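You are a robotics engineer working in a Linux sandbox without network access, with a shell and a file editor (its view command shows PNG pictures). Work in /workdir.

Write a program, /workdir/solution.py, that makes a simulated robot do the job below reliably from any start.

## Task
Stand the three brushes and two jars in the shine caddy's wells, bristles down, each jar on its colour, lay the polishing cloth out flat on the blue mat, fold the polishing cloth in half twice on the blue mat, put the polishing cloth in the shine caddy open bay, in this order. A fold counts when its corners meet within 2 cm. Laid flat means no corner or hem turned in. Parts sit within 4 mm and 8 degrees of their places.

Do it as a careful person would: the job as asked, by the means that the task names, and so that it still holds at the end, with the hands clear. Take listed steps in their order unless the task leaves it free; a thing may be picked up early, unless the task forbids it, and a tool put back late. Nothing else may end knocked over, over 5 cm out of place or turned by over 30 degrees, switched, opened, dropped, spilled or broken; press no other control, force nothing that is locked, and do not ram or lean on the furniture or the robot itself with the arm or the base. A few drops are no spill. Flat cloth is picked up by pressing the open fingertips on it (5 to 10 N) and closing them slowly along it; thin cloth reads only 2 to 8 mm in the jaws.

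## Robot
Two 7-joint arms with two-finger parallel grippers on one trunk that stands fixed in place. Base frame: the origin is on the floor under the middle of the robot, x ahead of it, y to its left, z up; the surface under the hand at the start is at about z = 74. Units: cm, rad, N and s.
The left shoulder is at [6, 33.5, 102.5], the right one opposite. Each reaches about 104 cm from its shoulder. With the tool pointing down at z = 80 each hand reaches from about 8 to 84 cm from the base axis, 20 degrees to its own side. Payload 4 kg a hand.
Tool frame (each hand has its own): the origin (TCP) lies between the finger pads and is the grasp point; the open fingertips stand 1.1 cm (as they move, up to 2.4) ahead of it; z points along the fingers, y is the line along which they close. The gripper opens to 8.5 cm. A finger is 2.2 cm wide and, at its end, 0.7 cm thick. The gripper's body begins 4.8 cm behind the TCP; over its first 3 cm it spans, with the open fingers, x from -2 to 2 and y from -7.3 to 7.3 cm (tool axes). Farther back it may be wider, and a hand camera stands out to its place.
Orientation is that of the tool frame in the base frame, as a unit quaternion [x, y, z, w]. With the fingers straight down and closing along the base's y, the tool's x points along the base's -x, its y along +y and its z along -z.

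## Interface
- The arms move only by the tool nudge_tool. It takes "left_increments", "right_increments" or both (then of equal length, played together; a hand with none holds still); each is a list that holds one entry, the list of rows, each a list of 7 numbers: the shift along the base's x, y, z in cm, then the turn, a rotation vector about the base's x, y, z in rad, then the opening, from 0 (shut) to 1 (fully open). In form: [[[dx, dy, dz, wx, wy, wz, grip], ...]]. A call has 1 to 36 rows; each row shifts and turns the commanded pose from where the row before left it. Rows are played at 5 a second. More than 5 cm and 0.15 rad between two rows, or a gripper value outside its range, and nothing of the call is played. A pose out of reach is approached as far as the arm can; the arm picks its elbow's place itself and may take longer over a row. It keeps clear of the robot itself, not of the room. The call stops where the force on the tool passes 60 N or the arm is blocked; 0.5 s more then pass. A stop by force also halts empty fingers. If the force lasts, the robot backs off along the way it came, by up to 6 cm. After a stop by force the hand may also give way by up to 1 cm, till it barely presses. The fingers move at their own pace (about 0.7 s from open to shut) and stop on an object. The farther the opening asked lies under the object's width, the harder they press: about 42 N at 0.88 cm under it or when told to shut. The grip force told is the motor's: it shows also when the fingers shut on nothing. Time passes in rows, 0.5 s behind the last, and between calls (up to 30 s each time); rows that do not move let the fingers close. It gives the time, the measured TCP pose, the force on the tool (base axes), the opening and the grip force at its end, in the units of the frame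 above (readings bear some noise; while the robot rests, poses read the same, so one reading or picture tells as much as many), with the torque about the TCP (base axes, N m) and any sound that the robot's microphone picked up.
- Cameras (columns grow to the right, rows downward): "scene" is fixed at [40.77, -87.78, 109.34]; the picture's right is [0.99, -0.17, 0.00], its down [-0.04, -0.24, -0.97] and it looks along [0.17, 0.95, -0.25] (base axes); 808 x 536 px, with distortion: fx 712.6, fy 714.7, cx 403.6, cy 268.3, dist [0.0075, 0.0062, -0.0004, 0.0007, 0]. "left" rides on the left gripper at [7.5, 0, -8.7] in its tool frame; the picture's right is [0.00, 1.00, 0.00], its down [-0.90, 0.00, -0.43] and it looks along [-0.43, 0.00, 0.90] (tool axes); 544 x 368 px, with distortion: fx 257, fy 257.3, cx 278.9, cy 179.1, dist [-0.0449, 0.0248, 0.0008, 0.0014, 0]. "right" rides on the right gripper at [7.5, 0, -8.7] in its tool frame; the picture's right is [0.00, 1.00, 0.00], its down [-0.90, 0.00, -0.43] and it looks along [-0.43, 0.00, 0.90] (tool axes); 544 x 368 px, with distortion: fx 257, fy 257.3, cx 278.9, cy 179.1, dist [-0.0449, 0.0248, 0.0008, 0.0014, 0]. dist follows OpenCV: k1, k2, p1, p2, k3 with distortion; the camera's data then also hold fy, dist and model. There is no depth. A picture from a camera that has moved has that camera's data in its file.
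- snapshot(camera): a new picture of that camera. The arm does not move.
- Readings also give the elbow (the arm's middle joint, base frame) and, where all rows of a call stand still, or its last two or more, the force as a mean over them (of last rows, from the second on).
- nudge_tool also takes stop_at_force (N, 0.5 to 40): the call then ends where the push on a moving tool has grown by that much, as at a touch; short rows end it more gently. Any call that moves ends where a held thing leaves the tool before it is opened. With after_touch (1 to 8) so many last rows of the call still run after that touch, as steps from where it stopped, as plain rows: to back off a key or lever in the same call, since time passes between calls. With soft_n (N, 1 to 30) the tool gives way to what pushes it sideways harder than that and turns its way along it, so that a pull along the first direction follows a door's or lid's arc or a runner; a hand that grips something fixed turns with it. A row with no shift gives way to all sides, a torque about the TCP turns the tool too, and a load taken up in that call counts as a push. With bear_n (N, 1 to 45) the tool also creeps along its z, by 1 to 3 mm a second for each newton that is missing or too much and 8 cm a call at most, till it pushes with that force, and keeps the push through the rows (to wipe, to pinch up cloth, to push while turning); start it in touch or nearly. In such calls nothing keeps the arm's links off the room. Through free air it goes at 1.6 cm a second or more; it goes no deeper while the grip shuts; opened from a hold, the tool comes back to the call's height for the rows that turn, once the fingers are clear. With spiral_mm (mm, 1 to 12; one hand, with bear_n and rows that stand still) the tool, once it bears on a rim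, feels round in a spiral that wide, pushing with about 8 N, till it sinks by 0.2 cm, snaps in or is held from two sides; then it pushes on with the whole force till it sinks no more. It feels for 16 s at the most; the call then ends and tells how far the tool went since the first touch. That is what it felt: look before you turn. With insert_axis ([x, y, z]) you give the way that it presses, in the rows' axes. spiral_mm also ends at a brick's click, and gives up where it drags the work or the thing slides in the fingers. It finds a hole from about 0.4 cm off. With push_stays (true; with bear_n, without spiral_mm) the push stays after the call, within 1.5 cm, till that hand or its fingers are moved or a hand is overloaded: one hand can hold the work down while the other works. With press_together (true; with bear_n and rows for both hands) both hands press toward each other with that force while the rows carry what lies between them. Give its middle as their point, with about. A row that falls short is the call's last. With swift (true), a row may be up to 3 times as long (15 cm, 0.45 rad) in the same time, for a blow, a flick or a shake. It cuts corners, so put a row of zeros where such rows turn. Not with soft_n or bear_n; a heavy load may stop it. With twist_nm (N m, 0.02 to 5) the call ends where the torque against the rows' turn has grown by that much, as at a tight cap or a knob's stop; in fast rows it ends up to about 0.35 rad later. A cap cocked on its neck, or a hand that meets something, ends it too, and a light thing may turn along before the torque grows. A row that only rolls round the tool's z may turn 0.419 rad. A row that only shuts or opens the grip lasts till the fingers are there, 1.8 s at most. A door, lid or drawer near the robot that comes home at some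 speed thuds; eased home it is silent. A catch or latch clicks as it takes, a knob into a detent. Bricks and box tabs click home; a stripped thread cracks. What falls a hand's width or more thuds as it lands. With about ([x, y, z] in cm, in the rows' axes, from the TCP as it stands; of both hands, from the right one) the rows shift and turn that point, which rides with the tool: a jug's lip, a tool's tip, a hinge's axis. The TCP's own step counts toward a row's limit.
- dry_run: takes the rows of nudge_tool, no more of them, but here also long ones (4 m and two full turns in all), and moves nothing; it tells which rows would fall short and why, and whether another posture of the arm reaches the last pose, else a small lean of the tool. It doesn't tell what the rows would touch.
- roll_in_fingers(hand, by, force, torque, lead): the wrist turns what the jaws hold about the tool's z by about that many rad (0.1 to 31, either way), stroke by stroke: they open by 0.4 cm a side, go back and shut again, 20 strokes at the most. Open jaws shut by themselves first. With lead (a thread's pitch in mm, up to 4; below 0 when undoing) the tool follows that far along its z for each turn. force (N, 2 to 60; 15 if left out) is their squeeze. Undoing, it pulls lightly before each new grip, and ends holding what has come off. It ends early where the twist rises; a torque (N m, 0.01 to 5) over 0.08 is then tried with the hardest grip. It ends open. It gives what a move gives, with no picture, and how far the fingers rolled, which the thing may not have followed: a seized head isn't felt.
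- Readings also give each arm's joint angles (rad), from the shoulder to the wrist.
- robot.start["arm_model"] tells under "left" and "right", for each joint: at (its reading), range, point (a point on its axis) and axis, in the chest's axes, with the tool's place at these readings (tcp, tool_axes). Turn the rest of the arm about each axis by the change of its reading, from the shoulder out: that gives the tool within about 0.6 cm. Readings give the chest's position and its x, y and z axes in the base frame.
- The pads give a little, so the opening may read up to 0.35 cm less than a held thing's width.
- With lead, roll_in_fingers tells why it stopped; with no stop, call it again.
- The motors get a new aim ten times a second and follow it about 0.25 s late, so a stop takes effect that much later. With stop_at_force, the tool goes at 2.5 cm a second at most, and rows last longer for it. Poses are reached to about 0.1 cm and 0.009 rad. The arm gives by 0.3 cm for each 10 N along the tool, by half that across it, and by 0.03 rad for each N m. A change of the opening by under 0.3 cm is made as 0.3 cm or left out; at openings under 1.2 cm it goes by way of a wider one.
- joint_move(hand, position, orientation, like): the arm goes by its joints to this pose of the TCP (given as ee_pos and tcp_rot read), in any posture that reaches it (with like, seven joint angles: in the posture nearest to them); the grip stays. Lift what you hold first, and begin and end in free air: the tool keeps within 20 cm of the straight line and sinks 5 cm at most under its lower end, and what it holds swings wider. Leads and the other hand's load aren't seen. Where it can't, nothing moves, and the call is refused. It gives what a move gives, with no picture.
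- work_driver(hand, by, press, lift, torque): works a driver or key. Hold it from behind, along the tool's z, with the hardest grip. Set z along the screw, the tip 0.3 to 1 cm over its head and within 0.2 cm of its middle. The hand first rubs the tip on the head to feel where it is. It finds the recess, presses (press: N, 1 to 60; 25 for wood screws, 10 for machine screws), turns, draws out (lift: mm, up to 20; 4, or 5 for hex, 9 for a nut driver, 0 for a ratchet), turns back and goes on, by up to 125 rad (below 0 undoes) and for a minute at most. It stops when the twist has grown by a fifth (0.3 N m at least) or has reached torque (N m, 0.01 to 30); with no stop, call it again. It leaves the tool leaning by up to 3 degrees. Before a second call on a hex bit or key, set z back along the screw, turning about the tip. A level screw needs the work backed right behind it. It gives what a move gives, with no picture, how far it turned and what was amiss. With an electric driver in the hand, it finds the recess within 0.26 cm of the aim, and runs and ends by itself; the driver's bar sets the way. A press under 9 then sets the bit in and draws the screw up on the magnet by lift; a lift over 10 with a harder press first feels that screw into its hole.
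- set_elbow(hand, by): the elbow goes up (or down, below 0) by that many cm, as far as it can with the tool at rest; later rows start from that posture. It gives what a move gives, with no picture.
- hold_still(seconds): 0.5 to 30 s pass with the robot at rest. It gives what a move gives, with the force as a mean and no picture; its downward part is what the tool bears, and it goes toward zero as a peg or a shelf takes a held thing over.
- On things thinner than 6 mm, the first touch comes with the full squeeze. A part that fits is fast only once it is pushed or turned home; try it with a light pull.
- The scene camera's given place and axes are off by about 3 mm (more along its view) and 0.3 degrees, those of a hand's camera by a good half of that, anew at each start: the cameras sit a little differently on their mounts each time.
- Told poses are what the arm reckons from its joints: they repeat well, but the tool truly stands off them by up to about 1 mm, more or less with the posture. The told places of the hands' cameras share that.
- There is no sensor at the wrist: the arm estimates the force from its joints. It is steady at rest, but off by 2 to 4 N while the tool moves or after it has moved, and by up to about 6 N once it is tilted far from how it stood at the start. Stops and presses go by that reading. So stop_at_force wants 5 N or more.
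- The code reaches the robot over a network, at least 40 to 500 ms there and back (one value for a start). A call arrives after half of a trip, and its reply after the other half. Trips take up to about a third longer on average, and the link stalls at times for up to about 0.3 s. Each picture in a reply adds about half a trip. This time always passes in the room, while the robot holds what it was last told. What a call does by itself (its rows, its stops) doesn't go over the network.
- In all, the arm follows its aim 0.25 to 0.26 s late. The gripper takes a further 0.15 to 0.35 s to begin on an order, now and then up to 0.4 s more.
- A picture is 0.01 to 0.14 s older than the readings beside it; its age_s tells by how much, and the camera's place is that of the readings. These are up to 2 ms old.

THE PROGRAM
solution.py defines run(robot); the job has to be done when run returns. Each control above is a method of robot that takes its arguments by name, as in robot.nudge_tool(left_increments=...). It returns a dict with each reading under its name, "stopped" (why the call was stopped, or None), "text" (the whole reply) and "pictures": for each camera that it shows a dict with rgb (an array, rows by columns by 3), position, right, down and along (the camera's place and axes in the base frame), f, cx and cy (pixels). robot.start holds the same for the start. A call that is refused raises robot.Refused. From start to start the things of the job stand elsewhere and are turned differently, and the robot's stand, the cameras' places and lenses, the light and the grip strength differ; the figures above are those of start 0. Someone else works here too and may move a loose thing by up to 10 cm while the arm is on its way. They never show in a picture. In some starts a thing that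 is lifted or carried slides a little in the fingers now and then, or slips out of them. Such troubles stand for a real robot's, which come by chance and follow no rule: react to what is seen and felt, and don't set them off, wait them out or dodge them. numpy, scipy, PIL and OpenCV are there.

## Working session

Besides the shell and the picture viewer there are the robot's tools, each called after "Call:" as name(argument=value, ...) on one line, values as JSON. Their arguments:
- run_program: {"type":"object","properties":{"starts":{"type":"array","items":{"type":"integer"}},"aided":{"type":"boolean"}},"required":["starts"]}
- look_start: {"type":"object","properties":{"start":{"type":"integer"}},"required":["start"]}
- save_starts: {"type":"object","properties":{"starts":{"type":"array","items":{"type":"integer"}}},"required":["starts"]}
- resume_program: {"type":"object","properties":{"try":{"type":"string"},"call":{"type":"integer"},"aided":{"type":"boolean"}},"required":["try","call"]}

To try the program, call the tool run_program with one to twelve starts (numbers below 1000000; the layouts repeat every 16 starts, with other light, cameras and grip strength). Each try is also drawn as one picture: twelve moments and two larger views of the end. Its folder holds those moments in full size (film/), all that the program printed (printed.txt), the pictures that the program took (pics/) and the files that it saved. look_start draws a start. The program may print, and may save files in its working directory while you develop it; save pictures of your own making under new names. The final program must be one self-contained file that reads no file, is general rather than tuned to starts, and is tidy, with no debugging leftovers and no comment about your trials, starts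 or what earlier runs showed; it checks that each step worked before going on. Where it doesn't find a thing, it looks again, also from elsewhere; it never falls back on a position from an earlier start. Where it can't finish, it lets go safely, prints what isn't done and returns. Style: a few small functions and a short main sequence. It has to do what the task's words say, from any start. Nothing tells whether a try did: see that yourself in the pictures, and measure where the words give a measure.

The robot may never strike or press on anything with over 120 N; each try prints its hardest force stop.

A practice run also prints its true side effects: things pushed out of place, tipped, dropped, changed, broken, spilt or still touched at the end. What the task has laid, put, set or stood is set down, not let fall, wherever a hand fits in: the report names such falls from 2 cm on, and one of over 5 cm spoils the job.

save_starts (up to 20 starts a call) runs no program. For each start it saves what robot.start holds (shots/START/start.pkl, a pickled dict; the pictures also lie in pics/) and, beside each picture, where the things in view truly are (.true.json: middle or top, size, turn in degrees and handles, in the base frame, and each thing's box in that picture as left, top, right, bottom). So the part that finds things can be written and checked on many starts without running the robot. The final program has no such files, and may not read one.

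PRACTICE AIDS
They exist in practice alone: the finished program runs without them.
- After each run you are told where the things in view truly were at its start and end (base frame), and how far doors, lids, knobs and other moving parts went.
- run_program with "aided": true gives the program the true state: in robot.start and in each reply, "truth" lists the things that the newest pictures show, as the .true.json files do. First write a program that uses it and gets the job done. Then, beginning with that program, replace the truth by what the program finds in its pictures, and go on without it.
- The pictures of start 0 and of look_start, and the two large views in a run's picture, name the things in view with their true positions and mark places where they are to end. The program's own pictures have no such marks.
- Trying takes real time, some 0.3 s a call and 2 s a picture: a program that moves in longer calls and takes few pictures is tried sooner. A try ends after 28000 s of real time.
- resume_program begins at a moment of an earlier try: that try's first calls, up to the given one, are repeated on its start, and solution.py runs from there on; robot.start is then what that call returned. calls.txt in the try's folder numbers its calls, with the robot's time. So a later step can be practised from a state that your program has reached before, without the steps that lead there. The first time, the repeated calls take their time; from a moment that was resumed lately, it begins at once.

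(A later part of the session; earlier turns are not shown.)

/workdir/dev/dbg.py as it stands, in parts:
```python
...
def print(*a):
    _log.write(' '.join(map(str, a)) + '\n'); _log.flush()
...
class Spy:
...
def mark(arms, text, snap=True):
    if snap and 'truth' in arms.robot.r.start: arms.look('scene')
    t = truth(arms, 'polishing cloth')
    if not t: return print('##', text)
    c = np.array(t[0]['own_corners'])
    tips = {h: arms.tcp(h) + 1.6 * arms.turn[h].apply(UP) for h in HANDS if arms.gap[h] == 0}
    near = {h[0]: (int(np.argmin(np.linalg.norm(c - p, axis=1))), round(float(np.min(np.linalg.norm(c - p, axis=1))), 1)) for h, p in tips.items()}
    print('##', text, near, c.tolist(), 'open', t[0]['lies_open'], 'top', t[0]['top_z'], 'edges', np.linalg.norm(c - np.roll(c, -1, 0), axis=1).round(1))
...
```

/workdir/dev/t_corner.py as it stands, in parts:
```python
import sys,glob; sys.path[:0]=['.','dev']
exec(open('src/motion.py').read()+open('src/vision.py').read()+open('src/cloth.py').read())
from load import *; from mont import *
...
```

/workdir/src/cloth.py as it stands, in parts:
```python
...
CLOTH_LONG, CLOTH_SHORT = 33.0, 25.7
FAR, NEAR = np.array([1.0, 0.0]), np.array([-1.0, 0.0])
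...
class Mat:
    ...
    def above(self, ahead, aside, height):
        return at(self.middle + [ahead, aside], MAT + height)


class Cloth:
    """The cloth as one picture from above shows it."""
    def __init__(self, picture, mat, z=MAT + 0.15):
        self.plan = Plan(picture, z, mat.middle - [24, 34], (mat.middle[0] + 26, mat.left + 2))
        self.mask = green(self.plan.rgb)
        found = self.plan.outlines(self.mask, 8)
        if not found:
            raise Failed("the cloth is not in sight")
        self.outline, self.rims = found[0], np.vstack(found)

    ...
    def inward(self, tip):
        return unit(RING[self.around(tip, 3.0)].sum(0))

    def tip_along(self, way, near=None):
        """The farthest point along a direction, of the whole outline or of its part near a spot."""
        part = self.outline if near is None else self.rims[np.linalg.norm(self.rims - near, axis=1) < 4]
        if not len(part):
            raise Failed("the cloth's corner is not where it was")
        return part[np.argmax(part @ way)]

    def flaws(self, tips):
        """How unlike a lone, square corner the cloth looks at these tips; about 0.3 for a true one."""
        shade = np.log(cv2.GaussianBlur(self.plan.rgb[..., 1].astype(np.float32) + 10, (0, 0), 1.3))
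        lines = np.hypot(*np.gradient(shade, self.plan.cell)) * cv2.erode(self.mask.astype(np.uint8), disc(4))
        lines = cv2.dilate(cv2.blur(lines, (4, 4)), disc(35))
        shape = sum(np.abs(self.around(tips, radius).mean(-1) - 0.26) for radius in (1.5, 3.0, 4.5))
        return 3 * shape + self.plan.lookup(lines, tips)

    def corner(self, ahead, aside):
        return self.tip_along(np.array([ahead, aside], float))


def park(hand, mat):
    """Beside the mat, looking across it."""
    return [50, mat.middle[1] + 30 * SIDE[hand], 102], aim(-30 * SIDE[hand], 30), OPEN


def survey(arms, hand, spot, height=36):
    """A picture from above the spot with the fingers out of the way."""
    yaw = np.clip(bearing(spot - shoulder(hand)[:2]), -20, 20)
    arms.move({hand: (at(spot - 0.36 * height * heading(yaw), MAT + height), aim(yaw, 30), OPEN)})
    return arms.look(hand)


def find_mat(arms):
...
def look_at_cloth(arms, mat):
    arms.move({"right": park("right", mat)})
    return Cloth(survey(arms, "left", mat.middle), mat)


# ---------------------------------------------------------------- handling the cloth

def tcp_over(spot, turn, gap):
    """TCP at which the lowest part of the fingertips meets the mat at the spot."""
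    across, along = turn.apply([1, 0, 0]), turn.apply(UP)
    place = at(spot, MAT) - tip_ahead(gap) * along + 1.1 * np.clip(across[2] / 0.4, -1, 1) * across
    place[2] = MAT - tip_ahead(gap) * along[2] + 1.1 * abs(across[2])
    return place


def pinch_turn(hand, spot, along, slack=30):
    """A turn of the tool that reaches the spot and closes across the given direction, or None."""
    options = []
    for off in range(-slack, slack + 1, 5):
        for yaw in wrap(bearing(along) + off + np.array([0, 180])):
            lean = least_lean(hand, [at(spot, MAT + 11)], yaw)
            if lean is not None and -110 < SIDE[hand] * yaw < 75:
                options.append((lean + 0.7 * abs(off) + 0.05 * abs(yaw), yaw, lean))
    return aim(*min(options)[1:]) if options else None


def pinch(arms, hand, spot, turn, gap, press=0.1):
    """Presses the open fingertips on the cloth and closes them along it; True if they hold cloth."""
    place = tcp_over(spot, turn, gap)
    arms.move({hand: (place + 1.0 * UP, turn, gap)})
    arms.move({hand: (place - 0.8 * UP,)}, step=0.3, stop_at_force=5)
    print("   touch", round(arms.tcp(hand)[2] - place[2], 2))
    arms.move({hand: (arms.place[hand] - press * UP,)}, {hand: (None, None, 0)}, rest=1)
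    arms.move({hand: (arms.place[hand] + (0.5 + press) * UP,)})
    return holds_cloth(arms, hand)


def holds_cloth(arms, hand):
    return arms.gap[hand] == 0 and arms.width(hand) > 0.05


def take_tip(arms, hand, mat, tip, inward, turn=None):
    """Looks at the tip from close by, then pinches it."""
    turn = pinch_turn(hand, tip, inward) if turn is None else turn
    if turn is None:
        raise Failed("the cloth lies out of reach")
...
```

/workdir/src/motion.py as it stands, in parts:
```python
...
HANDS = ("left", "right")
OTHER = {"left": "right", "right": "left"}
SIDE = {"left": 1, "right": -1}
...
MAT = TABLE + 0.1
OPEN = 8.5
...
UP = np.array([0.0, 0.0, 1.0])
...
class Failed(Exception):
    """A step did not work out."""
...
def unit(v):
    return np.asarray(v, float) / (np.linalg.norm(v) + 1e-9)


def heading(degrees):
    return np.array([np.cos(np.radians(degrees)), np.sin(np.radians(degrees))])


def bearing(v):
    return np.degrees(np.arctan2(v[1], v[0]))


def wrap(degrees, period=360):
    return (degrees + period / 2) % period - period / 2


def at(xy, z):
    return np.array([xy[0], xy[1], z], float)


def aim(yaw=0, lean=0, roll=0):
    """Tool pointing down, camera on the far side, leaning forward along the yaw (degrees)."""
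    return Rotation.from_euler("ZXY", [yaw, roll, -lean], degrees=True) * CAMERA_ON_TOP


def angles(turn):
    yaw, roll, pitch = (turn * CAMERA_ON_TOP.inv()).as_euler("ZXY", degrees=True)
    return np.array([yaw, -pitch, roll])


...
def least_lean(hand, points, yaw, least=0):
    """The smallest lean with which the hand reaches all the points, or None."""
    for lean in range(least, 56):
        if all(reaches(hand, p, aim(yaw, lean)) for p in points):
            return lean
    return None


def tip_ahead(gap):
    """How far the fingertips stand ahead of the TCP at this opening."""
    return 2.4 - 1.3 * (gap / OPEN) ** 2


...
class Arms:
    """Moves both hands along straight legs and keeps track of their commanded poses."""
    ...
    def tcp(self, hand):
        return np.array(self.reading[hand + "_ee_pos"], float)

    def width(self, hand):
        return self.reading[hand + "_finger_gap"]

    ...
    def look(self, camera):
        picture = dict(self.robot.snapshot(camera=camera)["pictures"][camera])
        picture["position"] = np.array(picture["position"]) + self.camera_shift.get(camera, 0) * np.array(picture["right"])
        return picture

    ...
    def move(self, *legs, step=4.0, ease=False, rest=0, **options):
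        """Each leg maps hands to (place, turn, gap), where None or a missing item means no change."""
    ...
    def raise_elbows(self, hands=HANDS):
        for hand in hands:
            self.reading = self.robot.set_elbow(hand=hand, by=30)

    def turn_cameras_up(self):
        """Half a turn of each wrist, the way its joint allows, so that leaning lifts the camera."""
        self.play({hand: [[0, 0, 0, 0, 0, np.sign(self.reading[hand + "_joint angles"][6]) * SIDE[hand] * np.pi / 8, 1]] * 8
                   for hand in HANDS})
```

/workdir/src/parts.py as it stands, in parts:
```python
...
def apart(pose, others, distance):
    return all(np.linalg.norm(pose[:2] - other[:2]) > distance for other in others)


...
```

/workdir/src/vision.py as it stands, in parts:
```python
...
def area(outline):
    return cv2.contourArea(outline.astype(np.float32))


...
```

View /workdir/v/a.png

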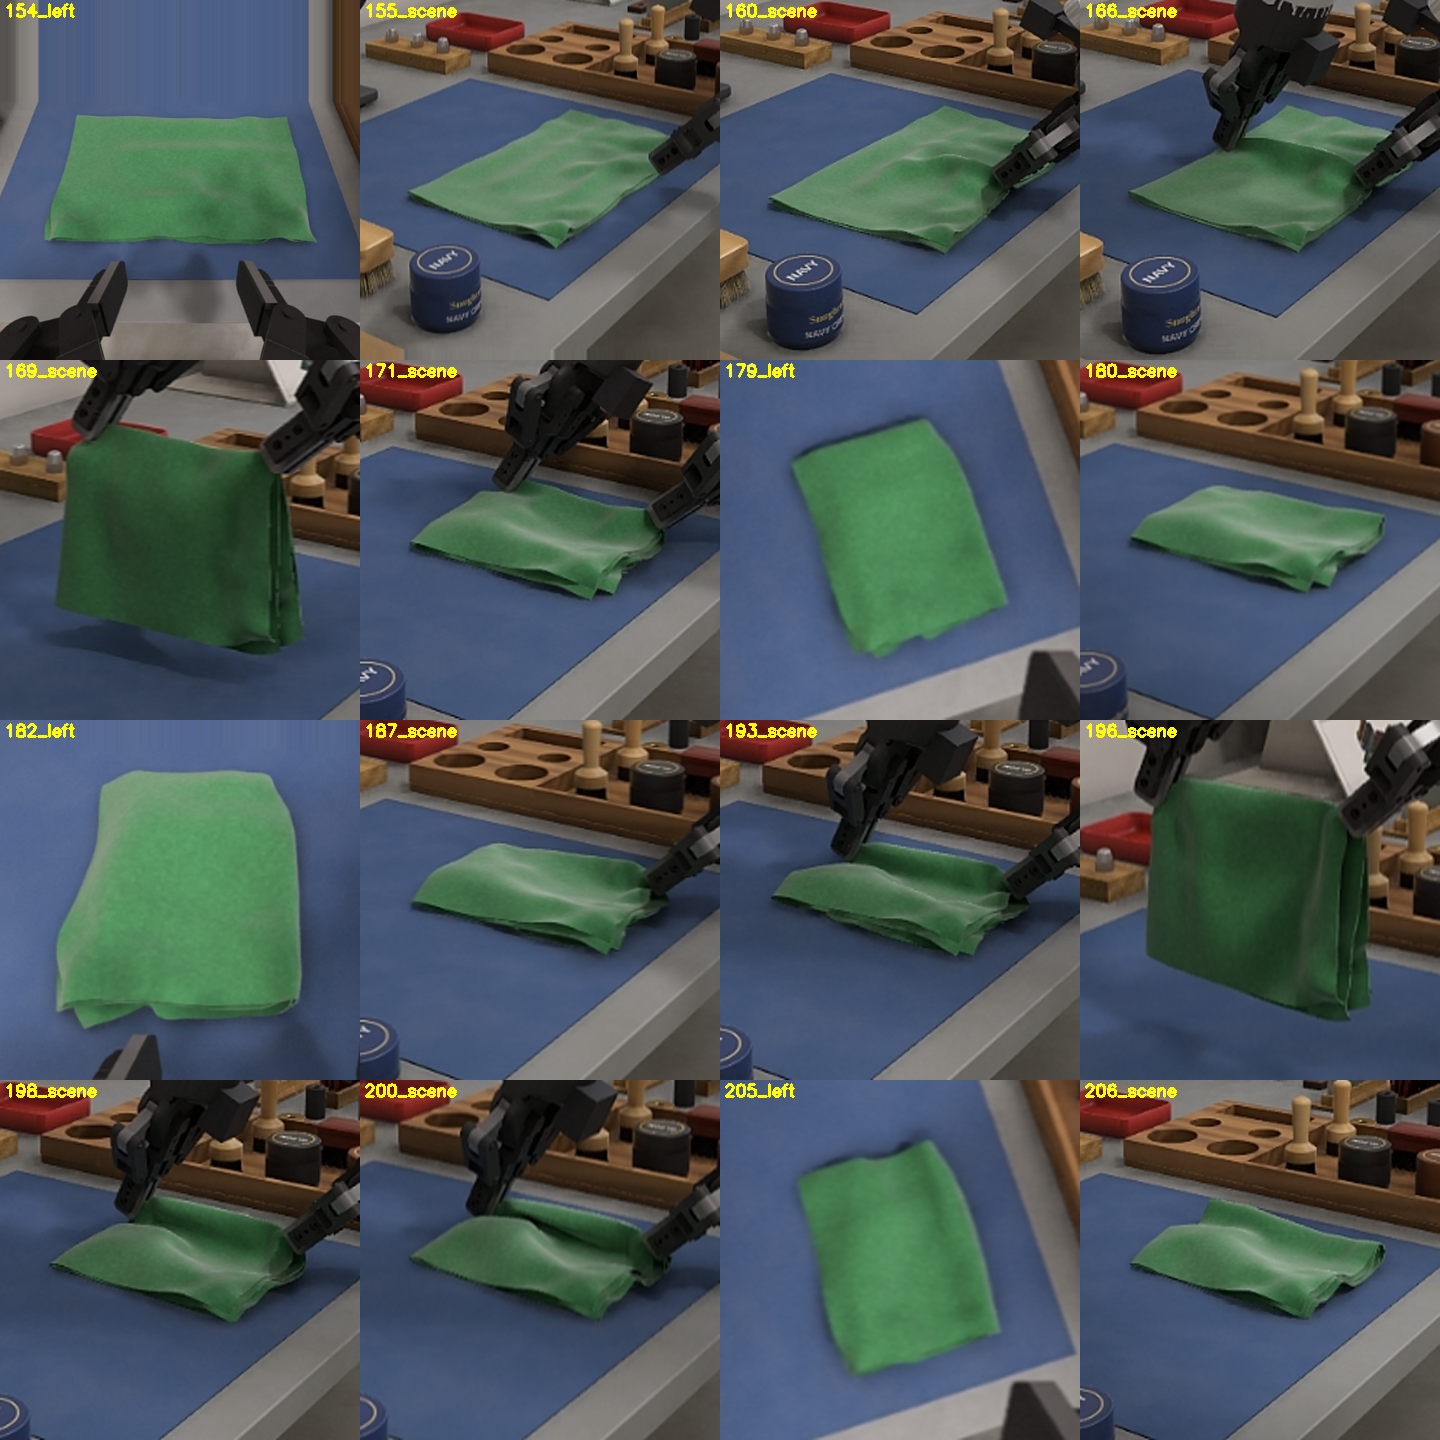

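```bash
cd /workdir && cp src/cloth.py dev/cloth_v2.py && python3 - <<'E'
s=open('src/cloth.py').read()
head=s[:s.index('# ---------------------------------------------------------------- handling the cloth')]
head=head.replace("mat.middle - [24, 34]","mat.middle - [24, 42]")
head=head.replace('''    arms.move({"right": park("right", mat)})
    return Cloth(survey''','''    reach(arms, {"right": park("right", mat)})
    return Cloth(survey''').replace("    arms.move({hand: (at(spot - 0.36","    reach(arms, {hand: (at(spot - 0.36")
body='''# ---------------------------------------------------------------- handling the cloth

def reach(arms, *legs, **options):
    """A move that is finished with raised elbows if the arms fall short, and that must not lose the cloth."""
    if not arms.move(*legs, **options) and not arms.reading["stopped"]:
        arms.raise_elbows()
        if not arms.move(legs[-1], **options) and not arms.reading["stopped"]:
            raise Failed("the hands cannot get there")
    if any(arms.gap[hand] == 0 and not holds_cloth(arms, hand) for hand in HANDS):
        raise Failed("the cloth slipped out of the fingers")


def holds_cloth(arms, hand):
    return arms.gap[hand] == 0 and arms.width(hand) > 0.05


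def fingertips(arms, hand):
    return arms.tcp(hand) + tip_ahead(0) * arms.turn[hand].apply(UP)


def tips_at(point, turn):
    """The pose that puts the shut fingertips at the point."""
    return point - tip_ahead(0) * turn.apply(UP), turn


def tcp_over(spot, turn, gap):
    """TCP at which the lowest part of the fingertips meets the mat at the spot."""
    across, along = turn.apply([1, 0, 0]), turn.apply(UP)
    place = at(spot, MAT) - tip_ahead(gap) * along + 1.1 * np.clip(across[2] / 0.4, -1, 1) * across
    place[2] = MAT - tip_ahead(gap) * along[2] + 1.1 * abs(across[2])
    return place


def touch(arms, hand, spot, turn, gap, height=1.2):
    """Lowers the open fingertips on to the spot from this height."""
    place = tcp_over(spot, turn, gap)
    reach(arms, {hand: (place + height * UP, turn, gap)})
    reach(arms, {hand: (place - 0.8 * UP,)}, step=0.3, stop_at_force=5)
    print("   touch", round(arms.tcp(hand)[2] - place[2], 2))


def pinch(arms, hand, spot, turn, gap=3.2, press=0.2, height=1.2):
    """Presses the open fingertips on the cloth and closes them along it; True if they hold cloth."""
    touch(arms, hand, spot, turn, gap, height)
    arms.move({hand: (arms.place[hand] - press * UP,)}, {hand: (None, None, 0)}, rest=1)
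    arms.move({hand: (arms.place[hand] + (0.5 + press) * UP,)})
    if not holds_cloth(arms, hand):
        arms.move({hand: (arms.place[hand] + UP, None, gap)}, rest=1)
    return holds_cloth(arms, hand)


def let_go(arms, hands, gap=4.5):
    """Opens the fingers and draws them back, up and outwards."""
    arms.move({hand: (None, None, gap) for hand in hands}, rest=1)
    back = {hand: arms.place[hand] - 4 * arms.turn[hand].apply(UP) + UP for hand in hands}
    reach(arms, {hand: (back[hand],) for hand in hands}, {hand: (back[hand] + [-3, 5 * SIDE[hand], 10],) for hand in hands})


def pinch_turn(hand, spot, inward, slack=30):
    """A turn of the tool that reaches the spot and closes across the inward direction, or None."""
    options = []
    for off in range(-slack, slack + 1, 5):
        for yaw in wrap(bearing(inward) + off + np.array([0, 180])):
            lean = least_lean(hand, [at(spot, MAT + 11)], yaw, 15)
            if lean is not None and -100 < SIDE[hand] * yaw < 60:
                options.append((lean + 0.7 * abs(off) + 0.1 * abs(yaw + 20 * SIDE[hand]), yaw, lean))
    return aim(*min(options)[1:]) if options else None


def take_tip(arms, hand, mat, tip, inward, turn=None):
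    """Looks at the tip from close by, then pinches it."""
    turn = pinch_turn(hand, tip, inward) if turn is None else turn
    if turn is None:
        raise Failed("the cloth lies out of reach")
    arms.raise_elbows([hand])
    for inset, gap in ((1.3, 3.2), (1.7, 3.6), (2.2, 4.2)):
        reach(arms, {hand: (None, None, gap)}, {hand: (tcp_over(tip + inset * inward, turn, gap) + 3 * UP - 7 * turn.apply(UP), turn)})
        cloth = Cloth(arms.look(hand), mat)
        tip = cloth.tip_along(-inward, tip)
        print("   tip", tip.round(1), inward.round(2), cloth.inward(tip), angles(turn).round())
        if pinch(arms, hand, tip + inset * unit(2 * inward + cloth.inward(tip)), turn, gap, 0.1, 3.5):
            return
    raise Failed("the cloth could not be pinched")


def abreast(centre, span, lean, yaw=25):
    """Both hands side by side, their fingertips this far apart around the centre."""
    return {hand: tips_at(centre + [0, SIDE[hand] * span / 2, 0], aim(-yaw * SIDE[hand], lean)) for hand in HANDS}


def held_span(arms):
    return np.linalg.norm(fingertips(arms, "left") - fingertips(arms, "right"))


def stretch(arms, centre, slack_span, full_span):
    """Brings both hands side by side and draws them apart until the cloth is taut; the span reached."""
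    reach(arms, abreast(centre, slack_span, 40), ease=True)
    reach(arms, abreast(centre, full_span, 40), step=0.4, stop_at_force=5)
    return held_span(arms)


def trail(arms, hand, mat):
    """Lets the cloth hang from one hand and draws it over the mat, so that its lowest corner trails."""
    side = SIDE[hand]
    reach(arms, {hand: (at(arms.place[hand], max(arms.place[hand][2], MAT + 17)),), OTHER[hand]: park(OTHER[hand], mat)})
    reach(arms, {hand: (mat.above(-13, -8 * side, 45), aim(-45 * side, 45))}, ease=True, rest=4)
    reach(arms, {hand: (mat.above(-8, -5 * side, 38),)}, {hand: (mat.above(16, 9 * side, 16), aim(-40 * side, 42))}, step=2)
    return unit([29, 17 * side])


def set_down(arms, mat):
    """Lays whatever the hands still hold on the mat and opens them."""
    holders = [hand for hand in HANDS if holds_cloth(arms, hand)][:1]
    others = [hand for hand in HANDS if hand not in holders]
    arms.move({hand: (None, None, 4.5) for hand in others}, rest=1)
    arms.move({hand: (at(arms.place[hand][:2] + [-3, 6 * SIDE[hand]], max(arms.place[hand][2], MAT + 20)),) for hand in others})
    for hand in holders:
        arms.move({hand: (mat.above(-10, 0, 40), aim(-30 * SIDE[hand], 40))}, {hand: (mat.above(10, 0, 15),)}, {hand: (mat.above(10, 0, 4),)}, step=2)
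        arms.move({hand: (None, None, 4.5)}, rest=1)
        arms.move({hand: (mat.above(0, 0, 20),)})
    arms.raise_elbows()


# ---------------------------------------------------------------- laying the cloth out

def take_neatest_corner(arms, mat, cloth, tried):
    for tip in cloth.outline[np.argsort(cloth.flaws(cloth.outline))]:
        hand = "left" if tip[1] > mat.middle[1] - 4 else "right"
        if apart(tip, tried, 4) and pinch_turn(hand, tip, cloth.inward(tip)) is not None:
            print("## neatest", tip, cloth.flaws(tip))
            tried.append(tip)
            reach(arms, {OTHER[hand]: park(OTHER[hand], mat)})
            take_tip(arms, hand, mat, tip, cloth.inward(tip))
            return hand
    raise Failed("the cloth lies out of reach")


def take_diagonal(arms, mat, holder):
    """From one tip in a hand to two opposite corners, one in each hand; the span between them."""
    for _ in range(4):
        way, taker = trail(arms, holder, mat), OTHER[holder]
        yaw = -45 * SIDE[taker]
        reach(arms, {taker: (mat.above(-7, 0, 24) - at(8 * heading(yaw), 0), aim(yaw, 28), OPEN)})
        cloth = Cloth(arms.look(taker), mat)
        tip = cloth.tip_along(-way)
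        length = np.linalg.norm(fingertips(arms, holder) - at(tip, MAT))
        mark(arms, f"trailed {length:.1f} flaws {cloth.flaws(tip):.2f}")
        if length < 20:
            raise Failed("the cloth hangs doubled")
        take_tip(arms, taker, mat, tip, cloth.inward(tip))
        span = stretch(arms, mat.above(2, 0, 25), min(length, 33), 43)
        mark(arms, f"diagonal {span:.1f}")
        if span > 35.5:
            return span
        arms.move({holder: (None, None, 4.0)}, rest=1)
        holder = taker
    raise Failed("the cloth does not open")


def take_short_edge(arms, mat, span):
    """From the diagonal to the two corners of a short edge, one in each hand."""
    reach(arms, abreast(mat.above(15, 0, 22), span - 2, 42), ease=True, rest=2)
    reach(arms, abreast(mat.above(11, 0, 17), span - 2, 42), abreast(mat.above(-3, 0, 7), span - 3, 42),
          abreast(mat.above(-13, 0, 3), min(span - 3, 33), 45), step=2)
    mark(arms, "laid diagonal")
    tip = max((Cloth(arms.look(hand), mat).tip_along(FAR) for hand in HANDS), key=lambda tip: tip[0])
    free = "right" if tip[1] > mat.middle[1] else "left"
    let_go(arms, [free])
    cloth = Cloth(survey(arms, free, mat.middle + [0, 3 * SIDE[free]], 26), mat)
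    tip = cloth.tip_along(FAR, tip)
    take_tip(arms, free, mat, tip, cloth.inward(tip))
    mark(arms, "took side")


def lay_away(arms, mat):
    """Lets the cloth hang from the edge held and draws it out over the mat, away from the robot."""
    span = stretch(arms, mat.above(-6, 0, 36), 18, 33) - 0.8
    mark(arms, f"edge {span:.1f}")
    reach(arms, abreast(mat.above(-19, 0, 35), span, 20), ease=True, rest=4)
    reach(arms, abreast(mat.above(-19, 0, 31.5), span, 20), abreast(mat.above(-15, 0, 30), span, 20),
          abreast(mat.above(-2, 0, 18), span, 35, 15), abreast(mat.above(11, 0, 5.5), span, 35, 0),
          abreast(mat.above(15.5, 0, 1.8), span, 38, 0), step=1.5)
    mark(arms, "laid away")
    let_go(arms, HANDS)


def lay_near_end(arms, mat, cloth):
    """Lifts the cloth by its two near corners and lays it out towards the robot."""
    reach(arms, {"left": park("left", mat)})
    for hand in HANDS:
        take_tip(arms, hand, mat, cloth.corner(-1, SIDE[hand]), -unit([-1, SIDE[hand]]), aim(-40 * SIDE[hand], 45))
    span = held_span(arms)
    mark(arms, f"took near {span:.1f}")
    reach(arms, abreast(mat.above(0, 0, 25), span, 25, 40), abreast(mat.above(8, 0, 37), span, 35, 40), step=3)
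    if not 21.5 < span < 24:
        reach(arms, abreast(mat.above(8, 0, 37), 33, 35, 40), step=0.4, stop_at_force=5)
        span = held_span(arms) - 0.8
        mark(arms, f"stretched {span:.1f}")
    reach(arms, abreast(mat.above(19, 0, 35), span, 52, 30), ease=True, rest=4, step=2)
    reach(arms, abreast(mat.above(19, 0, 32.5), span, 50, 30), abreast(mat.above(15.5, 0, 30.5), span, 46, 30),
          abreast(mat.above(2, 0, 17.2), span, 30, 40), abreast(mat.above(-12, 0, 3.5), span, 45, 40),
          abreast(mat.above(-15.6, 0, 1.2), span, 45, 40), step=1.5)
    mark(arms, "laid near")
    let_go(arms, HANDS, 5)


def lies_flat(cloth):
    box = cv2.minAreaRect(cloth.outline.astype(np.float32))
    short, long = sorted(box[1])
    missing = [np.linalg.norm(cloth.outline - corner, axis=1).min() for corner in cv2.boxPoints(box)]
    print("## flat?", np.round(box[0], 1), round(short, 1), round(long, 1), round(box[2]), np.round(missing, 1), round(area(cloth.outline)))
    return (long > CLOTH_LONG - 1.2 and short > CLOTH_SHORT - 1.2 and max(missing) < 1.5
            and area(cloth.outline) > 0.93 * CLOTH_LONG * CLOTH_SHORT)


def spread(arms, mat):
    """Opens the cloth and lays it flat with its long sides pointing away from the robot."""
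    tried, relaid = [], 0
    for _ in range(6):
        try:
            cloth = look_at_cloth(arms, mat)
            mark(arms, "look")
            if lies_flat(cloth):
                return cloth
            near = [cloth.corner(-1, side) for side in (1, -1)]
            print("## near flaws", cloth.flaws(np.array(near)), np.linalg.norm(near[0] - near[1]))
            if area(cloth.outline) > 0.55 * CLOTH_LONG * CLOTH_SHORT and relaid < 3:
                relaid += 1
                lay_near_end(arms, mat, cloth)
            else:
                relaid = 0
                take_short_edge(arms, mat, take_diagonal(arms, mat, take_neatest_corner(arms, mat, cloth, tried)))
                lay_away(arms, mat)
        except Failed as trouble:
            print("## trouble", trouble)
            set_down(arms, mat)
    raise Failed("the cloth could not be laid flat")
'''
open('src/cloth.py','w').write(head+body)
E
cat > dev/u1.py <<'E'
def run(robot):
    arms = Arms(Spy(robot))
    arms.turn_cameras_up()
    arms.move({'right': ([50, -38, 102], aim(30, 30))})
    try:
        mat = find_mat(arms)
        print('## mat', mat.middle, mat.left)
        spread(arms, mat)
    except Failed as trouble:
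        print('## FAILED', trouble)
E
cat > mk.sh <<'E'
#!/bin/bash
cd /workdir; cat src/motion.py src/vision.py src/shapes.py src/parts.py src/cloth.py $(ls src/fold.py 2>/dev/null) dev/dbg.py "$@" > solution.py; python3 -c "import solution" ; rm -f log.txt; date
E
./mk.sh dev/u1.py
```

```text
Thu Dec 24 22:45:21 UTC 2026
```

Call:
run_program(starts=[0,2,3,5,6,9], aided=true)

```text
start 0: the program ran to its end; ended at 503 s after 229 calls; force stops 0; side effects: none; picture: runs/046_start0/film.png
truly, at the start (base frame, cm): black cream jar middle [62.6, -14.1, 77.1], turned -7.0 degrees; brown cream jar middle [54.9, -13.1, 77.1], turned -7.0 degrees; dauber brush middle [69.2, -14.7, 78.8], turned -98.0 degrees; dauber brush middle [68.2, -22.6, 78.7], turned -98.0 degrees; shine brush middle [57.7, -21.2, 76.9], turned -7.0 degrees; polishing cloth middle [77.4, 1.1, 76.0], its own corners [[69.3, 7.5, 74.2], [68.4, -2.6, 74.2], [84.4, -0.2, 74.3], [81.9, 13.2, 74.5]], 34% lying open; blue mat top [70.8, 3.0, 74.1], turned -90.0 degrees; shine caddy open bay top [61.3, -17.6, 74.9], turned -7.0 degrees; navy cream jar middle [57.3, 26.3, 76.1], turned -90.0 degrees; thumb nut middle [55.8, -41.2, 74.7], turned -90.0 degrees; suede brush middle [68.3, 26.3, 76.0], turned -2.0 degrees; thumb nut middle [62.0, -41.2, 74.7], turned -90.0 degrees; spacer middle [55.8, -46.8, 75.7], turned -90.0 degrees; spacer middle [62.0, -46.8, 75.7], turned -90.0 degrees; thumb nut middle [68.2, -41.2, 74.7], turned -90.0 degrees; shine caddy middle [67.9, -18.5, 75.5], turned -7.0 degrees
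truly, at the end (base frame, cm): black cream jar middle [58.0, -14.8, 77.1], turned 30.0 degrees; brown cream jar middle [53.4, -13.7, 77.1], turned -15.0 degrees; dauber brush middle [69.1, -14.7, 78.8], turned -97.0 degrees; dauber brush middle [68.1, -22.6, 78.7], turned -97.0 degrees; shine brush middle [57.5, -21.2, 76.9], turned -7.0 degrees; polishing cloth middle [68.0, 4.6, 74.6], its own corners [[55.0, -2.7, 75.2], [82.7, -5.1, 74.5], [81.9, 13.1, 74.6], [53.6, 17.8, 74.2]], 81% lying open; blue mat top [70.8, 3.0, 74.1], turned -90.0 degrees; shine caddy open bay top [61.2, -17.7, 74.9], turned -7.0 degrees; navy cream jar middle [54.9, 29.0, 76.1], turned -86.0 degrees; suede brush middle [68.3, 26.3, 76.0], turned -2.0 degrees; brown carton right bottom flap middle [58.3, 40.5, 74.5], turned to -0.0 degrees (shut 90.0, open 0.0); brown carton back bottom flap middle [57.9, 44.0, 75.2], turned to 0.0 degrees (shut 90.0, open 0.0); shine caddy middle [67.8, -18.5, 75.5], turned -7.0 degrees; brown carton right wall middle [67.3, 40.5, 74.5], turned to 2.0 degrees (shut 90.0, open 0.0); brown carton back wall middle [67.3, 44.0, 75.2], turned to 178.0 degrees (shut 90.0, open 0.0); thumb nut middle [55.8, -41.2, 74.7], turned -90.0 degrees
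truly, parts that move: brown carton right top flap turns from 90 (shut) to 0 (open) degrees: -0 at the start, -0 to -0 on the way, -0 at the end; brown carton back wall turns from 90 (shut) to 0 (open) degrees: 178 at the start, 178 to 178 on the way, 178 at the end; brown carton back top flap turns from 90 (shut) to 0 (open) degrees: 0 at the start, 0 to 0 on the way, 0 at the end; brown carton right bottom flap turns from 90 (shut) to 0 (open) degrees: -0 at the start, -0 to -0 on the way, -0 at the end; brown carton back bottom flap turns from 90 (shut) to 0 (open) degrees: 0 at the start, 0 to 0 on the way, 0 at the end; brown carton right wall turns from 90 (shut) to 0 (open) degrees: 2 at the start, 2 to 2 on the way, 2 at the end; brown carton front bottom flap turns from 90 (shut) to 0 (open) degrees: 0 at the start, 0 to 0 on the way, 0 at the end

start 2: the program ran to its end; ended at 629 s after 290 calls; force stops 0; side effects: none; picture: runs/046_start2/film.png
truly, at the start (base frame, cm): black cream jar middle [65.2, -23.6, 76.9], turned 0.0 degrees; brown cream jar middle [57.4, -23.6, 76.9], turned 0.0 degrees; dauber brush middle [71.8, -23.3, 78.7], turned -90.0 degrees; dauber brush middle [71.8, -31.3, 78.7], turned -90.0 degrees; shine brush middle [61.2, -31.3, 76.8], turned 0.0 degrees; polishing cloth middle [73.6, -4.6, 76.1], its own corners [[69.5, 3.0, 74.6], [65.0, -3.8, 74.2], [78.8, -6.6, 74.2], [82.2, 3.2, 74.3]], 26% lying open; blue mat top [70.8, 3.0, 74.1], turned -90.0 degrees; shine caddy open bay top [64.3, -27.3, 74.8], turned 0.0 degrees; thumb nut middle [55.8, -41.2, 74.7], turned -90.0 degrees; spacer middle [55.8, -46.8, 75.7], turned -90.0 degrees; thumb nut middle [62.0, -41.2, 74.7], turned -90.0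 degrees; spacer middle [62.0, -46.8, 75.7], turned -90.0 degrees; navy cream jar middle [57.3, 26.3, 76.1], turned -90.0 degrees; thumb nut middle [68.2, -41.2, 74.7], turned -90.0 degrees; shine caddy middle [71.0, -27.3, 75.4], turned 0.0 degrees; suede brush middle [68.3, 26.3, 76.0], turned -2.0 degrees
truly, at the end (base frame, cm): black cream jar middle [65.2, -23.6, 76.9], turned 0.0 degrees; brown cream jar middle [57.4, -23.6, 76.9], turned 0.0 degrees; dauber brush middle [71.8, -23.3, 78.7], turned -90.0 degrees; dauber brush middle [71.8, -31.3, 78.7], turned -90.0 degrees; shine brush middle [61.2, -31.3, 76.8], turned 0.0 degrees; polishing cloth middle [67.7, 1.4, 74.6], its own corners [[84.6, 13.2, 74.2], [53.5, 12.6, 75.2], [54.5, -6.4, 74.2], [80.8, -10.9, 77.0]], 87% lying open; blue mat top [70.8, 3.0, 74.1], turned -90.0 degrees; shine caddy open bay top [64.3, -27.3, 74.8], turned 0.0 degrees; navy cream jar middle [57.3, 26.3, 76.1], turned -90.0 degrees; suede brush middle [68.3, 26.3, 76.0], turned -2.0 degrees; brown carton right bottom flap middle [58.3, 40.5, 74.5], turned to -0.0 degrees (shut 90.0, open 0.0); brown carton back bottom flap middle [57.9, 44.0, 75.2], turned to 0.0 degrees (shut 90.0, open 0.0); shine caddy middle [71.0, -27.3, 75.4], turned 0.0 degrees; thumb nut middle [55.8, -41.2, 74.7], turned -90.0 degrees; brown carton right wall middle [67.3, 40.5, 74.5], turned to 2.0 degrees (shut 90.0, open 0.0); thumb nut middle [62.0, -41.2, 74.7], turned -90.0 degrees
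truly, parts that move: brown carton right bottom flap turns from 90 (shut) to 0 (open) degrees: -0 at the start, -0 to -0 on the way, -0 at the end; brown carton back bottom flap turns from 90 (shut) to 0 (open) degrees: 0 at the start, 0 to 0 on the way, 0 at the end; brown carton right wall turns from 90 (shut) to 0 (open) degrees: 2 at the start, 2 to 2 on the way, 2 at the end; brown carton back wall turns from 90 (shut) to 0 (open) degrees: 178 at the start, 178 to 178 on the way, 178 at the end; brown carton right top flap turns from 90 (shut) to 0 (open) degrees: -0 at the start, -0 to -0 on the way, -0 at the end; brown carton back top flap turns from 90 (shut) to 0 (open) degrees: 0 at the start, 0 to 0 on the way, 0 at the end

start 3: the program ran to its end; ended at 689 s after 315 calls; force stops 0; side effects: none; picture: runs/046_start3/film.png
truly, at the start (base frame, cm): black cream jar middle [65.2, -13.6, 76.9], turned 0.0 degrees; brown cream jar middle [57.4, -13.6, 76.9], turned 0.0 degrees; dauber brush middle [71.8, -13.3, 78.7], turned -90.0 degrees; dauber brush middle [71.8, -21.3, 78.7], turned -90.0 degrees; shine brush middle [61.2, -21.3, 76.8], turned 0.0 degrees; polishing cloth middle [71.5, 10.3, 76.3], its own corners [[63.7, 17.2, 74.2], [62.8, 7.3, 74.3], [78.8, 11.3, 74.2], [73.8, 19.6, 74.5]], 27% lying open; blue mat top [70.8, 13.0, 74.1], turned -90.0 degrees; shine caddy open bay top [64.3, -17.3, 74.8], turned 0.0 degrees; navy cream jar middle [57.3, 36.3, 76.1], turned -90.0 degrees; thumb nut middle [55.8, -31.2, 74.7], turned -90.0 degrees; spacer middle [55.8, -36.8, 75.7], turned -90.0 degrees; suede brush middle [68.3, 36.3, 76.0], turned -2.0 degrees; thumb nut middle [62.0, -31.2, 74.7], turned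 -90.0 degrees; spacer middle [62.0, -36.8, 75.7], turned -90.0 degrees; thumb nut middle [68.2, -31.2, 74.7], turned -90.0 degrees; spacer middle [68.2, -36.8, 75.7], turned -90.0 degrees
truly, at the end (base frame, cm): black cream jar middle [65.2, -13.6, 76.9], turned 0.0 degrees; brown cream jar middle [57.4, -13.6, 76.9], turned 0.0 degrees; dauber brush middle [71.8, -13.3, 78.7], turned -90.0 degrees; dauber brush middle [71.8, -21.3, 78.7], turned -90.0 degrees; shine brush middle [61.2, -21.3, 76.8], turned 0.0 degrees; polishing cloth middle [78.5, 9.2, 75.5], its own corners [[65.8, 7.2, 74.3], [86.5, 14.8, 76.3], [81.4, 14.0, 75.3], [72.4, 15.0, 75.0]], 27% lying open; blue mat top [70.8, 13.0, 74.1], turned -90.0 degrees; shiny stud middle [95.4, 14.8, 90.8], turned -90.0 degrees; suede brush middle [68.3, 36.3, 76.0], turned -2.0 degrees; football boot middle [98.3, 16.0, 82.0], turned -90.0 degrees; shiny stud middle [100.9, 8.8, 90.8], turned -90.0 degrees; lace box middle [81.0, 36.3, 75.3], turned 2.0 degrees; shiny stud middle [100.4, 26.3, 90.8], turned -90.0 degrees; navy cream jar middle [57.3, 36.3, 76.1], turned -90.0 degrees; shiny stud middle [95.3, -7.0, 76.7], turned -90.0 degrees; shine caddy middle [71.0, -17.3, 75.4], turned 0.0 degrees
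truly, parts that move: brown carton right bottom flap turns from 90 (shut) to 0 (open) degrees: -0 at the start, -0 to -0 on the way, -0 at the end; brown carton back bottom flap turns from 90 (shut) to 0 (open) degrees: 0 at the start, 0 to 0 on the way, 0 at the end; brown carton right wall turns from 90 (shut) to 0 (open) degrees: 2 at the start, 2 to 2 on the way, 2 at the end; brown carton back wall turns from 90 (shut) to 0 (open) degrees: 178 at the start, 178 to 178 on the way, 178 at the end; brown carton right top flap turns from 90 (shut) to 0 (open) degrees: -0 at the start, -0 to -0 on the way, -0 at the end; brown carton back top flap turns from 90 (shut) to 0 (open) degrees: 0 at the start, 0 to 0 on the way, 0 at the end; brown carton front bottom flap turns from 90 (shut) to 0 (open) degrees: 0 at the start, 0 to 0 on the way, 0 at the end

start 5: the program ran to its end; ended at 599 s after 282 calls; force stops 0; side effects: none; picture: runs/046_start5/film.png
truly, at the start (base frame, cm): black cream jar middle [65.2, -23.6, 76.9], turned 0.0 degrees; brown cream jar middle [57.4, -23.6, 76.9], turned 0.0 degrees; dauber brush middle [71.8, -23.3, 78.7], turned -90.0 degrees; dauber brush middle [71.8, -31.3, 78.7], turned -90.0 degrees; shine brush middle [61.2, -31.3, 76.8], turned 0.0 degrees; polishing cloth middle [78.4, 0.7, 76.0], its own corners [[69.9, 6.0, 74.2], [72.1, -4.4, 74.2], [86.4, 5.6, 74.2], [83.3, 9.1, 75.0]], 27% lying open; blue mat top [70.8, 3.0, 74.1], turned -90.0 degrees; shine caddy open bay top [64.3, -27.3, 74.8], turned 0.0 degrees; thumb nut middle [55.8, -41.2, 74.7], turned -90.0 degrees; spacer middle [55.8, -46.8, 75.7], turned -90.0 degrees; navy cream jar middle [57.3, 26.3, 76.1], turned -90.0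 degrees; thumb nut middle [62.0, -41.2, 74.7], turned -90.0 degrees; spacer middle [62.0, -46.8, 75.7], turned -90.0 degrees; suede brush middle [68.3, 26.3, 76.0], turned -2.0 degrees; thumb nut middle [68.2, -41.2, 74.7], turned -90.0 degrees; sole brush middle [56.3, -56.5, 76.0], turned -88.0 degrees
truly, at the end (base frame, cm): black cream jar middle [65.2, -23.6, 76.9], turned 0.0 degrees; brown cream jar middle [57.4, -23.6, 76.9], turned 0.0 degrees; dauber brush middle [71.8, -23.3, 78.7], turned -90.0 degrees; dauber brush middle [71.8, -31.3, 78.7], turned -90.0 degrees; shine brush middle [61.2, -31.3, 76.8], turned 0.0 degrees; polishing cloth middle [72.0, 4.6, 74.6], its own corners [[86.9, -8.0, 74.4], [55.8, -4.6, 74.2], [59.0, 16.1, 74.2], [85.9, 14.7, 74.4]], 86% lying open; blue mat top [70.8, 3.0, 74.1], turned -90.0 degrees; lace box middle [81.0, 26.3, 75.3], turned 2.0 degrees; shiny stud middle [95.4, 4.8, 90.8], turned -90.0 degrees; suede brush middle [68.3, 26.3, 76.0], turned -2.0 degrees; shiny stud middle [95.3, -17.0, 76.7], turned -90.0 degrees; shine caddy middle [71.0, -27.3, 75.4], turned 0.0 degrees; football boot middle [98.3, 6.0, 82.0], turned -90.0 degrees; shiny stud middle [100.9, -1.2, 90.8], turned -90.0 degrees; shiny stud middle [99.8, -17.0, 76.7], turned -90.0 degrees; stud rack middle [99.8, -17.0, 75.0], turned 0.0 degrees
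truly, parts that move: brown carton right bottom flap turns from 90 (shut) to 0 (open) degrees: -0 at the start, -0 to -0 on the way, -0 at the end; brown carton back bottom flap turns from 90 (shut) to 0 (open) degrees: 0 at the start, 0 to 0 on the way, 0 at the end; brown carton right wall turns from 90 (shut) to 0 (open) degrees: 2 at the start, 2 to 2 on the way, 2 at the end; brown carton back wall turns from 90 (shut) to 0 (open) degrees: 178 at the start, 178 to 178 on the way, 178 at the end; brown carton right top flap turns from 90 (shut) to 0 (open) degrees: -0 at the start, -0 to -0 on the way, -0 at the end; brown carton back top flap turns from 90 (shut) to 0 (open) degrees: 0 at the start, 0 to 0 on the way, 0 at the end; brown carton front bottom flap turns from 90 (shut) to 0 (open) degrees: 0 at the start, 0 to 0 on the way, 0 at the end

start 6: the program ran to its end; ended at 240 s after 113 calls; force stops 0; side effects: none; picture: runs/046_start6/film.png
truly, at the start (base frame, cm): black cream jar middle [65.2, -23.6, 76.9], turned 0.0 degrees; brown cream jar middle [57.4, -23.6, 76.9], turned 0.0 degrees; dauber brush middle [71.8, -23.3, 78.7], turned -90.0 degrees; dauber brush middle [71.8, -31.3, 78.7], turned -90.0 degrees; shine brush middle [61.2, -31.3, 76.8], turned 0.0 degrees; polishing cloth middle [78.0, -0.4, 76.1], its own corners [[69.5, 4.5, 75.7], [70.6, -4.5, 74.2], [84.8, 0.9, 74.2], [81.8, 10.4, 74.4]], 26% lying open; blue mat top [70.8, 3.0, 74.1], turned -90.0 degrees; shine caddy open bay top [64.3, -27.3, 74.8], turned 0.0 degrees; navy cream jar middle [57.3, 26.3, 76.1], turned -90.0 degrees; thumb nut middle [55.8, -41.2, 74.7], turned -90.0 degrees; spacer middle [55.8, -46.8, 75.7], turned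 -90.0 degrees; suede brush middle [68.3, 26.3, 76.0], turned -2.0 degrees; thumb nut middle [62.0, -41.2, 74.7], turned -90.0 degrees; spacer middle [62.0, -46.8, 75.7], turned -90.0 degrees; sole brush middle [56.3, -56.5, 76.0], turned -88.0 degrees; thumb nut middle [68.2, -41.2, 74.7], turned -90.0 degrees
truly, at the end (base frame, cm): black cream jar middle [65.2, -23.6, 76.9], turned 0.0 degrees; brown cream jar middle [57.4, -23.6, 76.9], turned 0.0 degrees; dauber brush middle [71.8, -23.3, 78.7], turned -90.0 degrees; dauber brush middle [71.8, -31.3, 78.7], turned -90.0 degrees; shine brush middle [61.2, -31.3, 76.8], turned 0.0 degrees; polishing cloth middle [69.6, 4.3, 74.4], its own corners [[84.7, 18.1, 74.3], [53.1, 15.2, 74.2], [53.9, -8.3, 75.1], [86.2, -7.5, 74.6]], 95% lying open; blue mat top [70.8, 3.0, 74.1], turned -90.0 degrees; shine caddy open bay top [64.3, -27.3, 74.8], turned 0.0 degrees; thumb nut middle [55.8, -41.2, 74.7], turned -90.0 degrees; thumb nut middle [62.0, -41.2, 74.7], turned -90.0 degrees; spacer middle [55.8, -46.8, 75.7], turned -90.0 degrees; spacer middle [62.0, -46.8, 75.7], turned -90.0 degrees; thumb nut middle [68.2, -41.2, 74.7], turned -90.0 degrees; shine caddy middle [71.0, -27.3, 75.4], turned 0.0 degrees; spacer middle [68.2, -46.8, 75.7], turned -90.0 degrees; navy cream jar middle [57.3, 26.3, 76.1], turned -90.0 degrees
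truly, parts that move: brown carton right bottom flap turns from 90 (shut) to 0 (open) degrees: -0 at the start, -0 to -0 on the way, -0 at the end; brown carton back bottom flap turns from 90 (shut) to 0 (open) degrees: 0 at the start, 0 to 0 on the way, 0 at the end; brown carton right wall turns from 90 (shut) to 0 (open) degrees: 2 at the start, 2 to 2 on the way, 2 at the end; brown carton back wall turns from 90 (shut) to 0 (open) degrees: 178 at the start, 178 to 178 on the way, 178 at the end; brown carton right top flap turns from 90 (shut) to 0 (open) degrees: -0 at the start, -0 to -0 on the way, -0 at the end; brown carton back top flap turns from 90 (shut) to 0 (open) degrees: 0 at the start, 0 to 0 on the way, 0 at the end

start 9: the program ran to its end; ended at 601 s after 280 calls; force stops 0; side effects: none; picture: runs/046_start9/film.png
truly, at the start (base frame, cm): black cream jar middle [66.8, -18.6, 77.0], turned -15.0 degrees; brown cream jar middle [59.3, -16.6, 77.0], turned -15.0 degrees; dauber brush middle [73.3, -20.0, 78.8], turned -105.0 degrees; dauber brush middle [71.3, -27.7, 78.7], turned -105.0 degrees; shine brush middle [61.0, -25.0, 76.9], turned -15.0 degrees; polishing cloth middle [73.9, 4.0, 76.1], its own corners [[68.5, 11.6, 74.2], [65.8, 1.8, 74.2], [81.5, 3.1, 74.2], [76.9, 14.6, 74.2]], 28% lying open; blue mat top [70.8, 3.0, 74.1], turned -90.0 degrees; shine caddy open bay top [65.1, -22.0, 74.9], turned -15.0 degrees; navy cream jar middle [57.3, 26.3, 76.1], turned -90.0 degrees; suede brush middle [68.3, 26.3, 76.0], turned -2.0 degrees; thumb nut middle [55.8, -41.2, 74.7], turned -90.0 degrees; thumb nut middle [62.0, -41.2, 74.7], turned -90.0 degrees; spacer middle [55.8, -46.8, 75.7],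 turned -90.0 degrees; spacer middle [62.0, -46.8, 75.7], turned -90.0 degrees; brown carton right bottom flap middle [58.3, 40.5, 74.5], turned to -0.0 degrees (shut 90.0, open 0.0); thumb nut middle [68.2, -41.2, 74.7], turned -90.0 degrees
truly, at the end (base frame, cm): black cream jar middle [66.2, -18.2, 77.0], turned -15.0 degrees; brown cream jar middle [59.5, -18.7, 77.0], turned -14.0 degrees; dauber brush middle [72.7, -19.6, 78.8], turned -105.0 degrees; dauber brush middle [70.7, -27.4, 78.7], turned -105.0 degrees; shine brush middle [60.4, -24.7, 76.9], turned -15.0 degrees; polishing cloth middle [68.7, 4.5, 74.6], its own corners [[82.1, 15.3, 74.2], [54.3, 16.9, 74.2], [52.7, -7.0, 74.2], [80.7, -7.9, 75.1]], 85% lying open; blue mat top [70.8, 3.0, 74.1], turned -90.0 degrees; shine caddy open bay top [64.4, -21.6, 74.9], turned -15.0 degrees; navy cream jar middle [57.3, 26.3, 76.1], turned -90.0 degrees; suede brush middle [68.3, 26.3, 76.0], turned -2.0 degrees; brown carton right bottom flap middle [58.3, 40.5, 74.5], turned to -0.0 degrees (shut 90.0, open 0.0); brown carton back bottom flap middle [57.9, 44.0, 75.2], turned to 0.0 degrees (shut 90.0, open 0.0); brown carton right wall middle [67.3, 40.5, 74.5], turned to 2.0 degrees (shut 90.0, open 0.0); shine caddy middle [70.9, -23.3, 75.5], turned -15.0 degrees; brown carton back wall middle [67.3, 44.0, 75.2], turned to 178.0 degrees (shut 90.0, open 0.0); thumb nut middle [55.8, -41.2, 74.7], turned -90.0 degrees
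truly, parts that move: brown carton right bottom flap turns from 90 (shut) to 0 (open) degrees: -0 at the start, -0 to -0 on the way, -0 at the end; brown carton right wall turns from 90 (shut) to 0 (open) degrees: 2 at the start, 2 to 2 on the way, 2 at the end; brown carton right top flap turns from 90 (shut) to 0 (open) degrees: -0 at the start, -0 to -0 on the way, -0 at the end; brown carton back wall turns from 90 (shut) to 0 (open) degrees: 178 at the start, 178 to 178 on the way, 178 at the end; brown carton back top flap turns from 90 (shut) to 0 (open) degrees: 0 at the start, 0 to 0 on the way, 0 at the end; brown carton back bottom flap turns from 90 (shut) to 0 (open) degrees: 0 at the start, 0 to 0 on the way, 0 at the end; brown carton front bottom flap turns from 90 (shut) to 0 (open) degrees: 0 at the start, 0 to 0 on the way, 0 at the end
```

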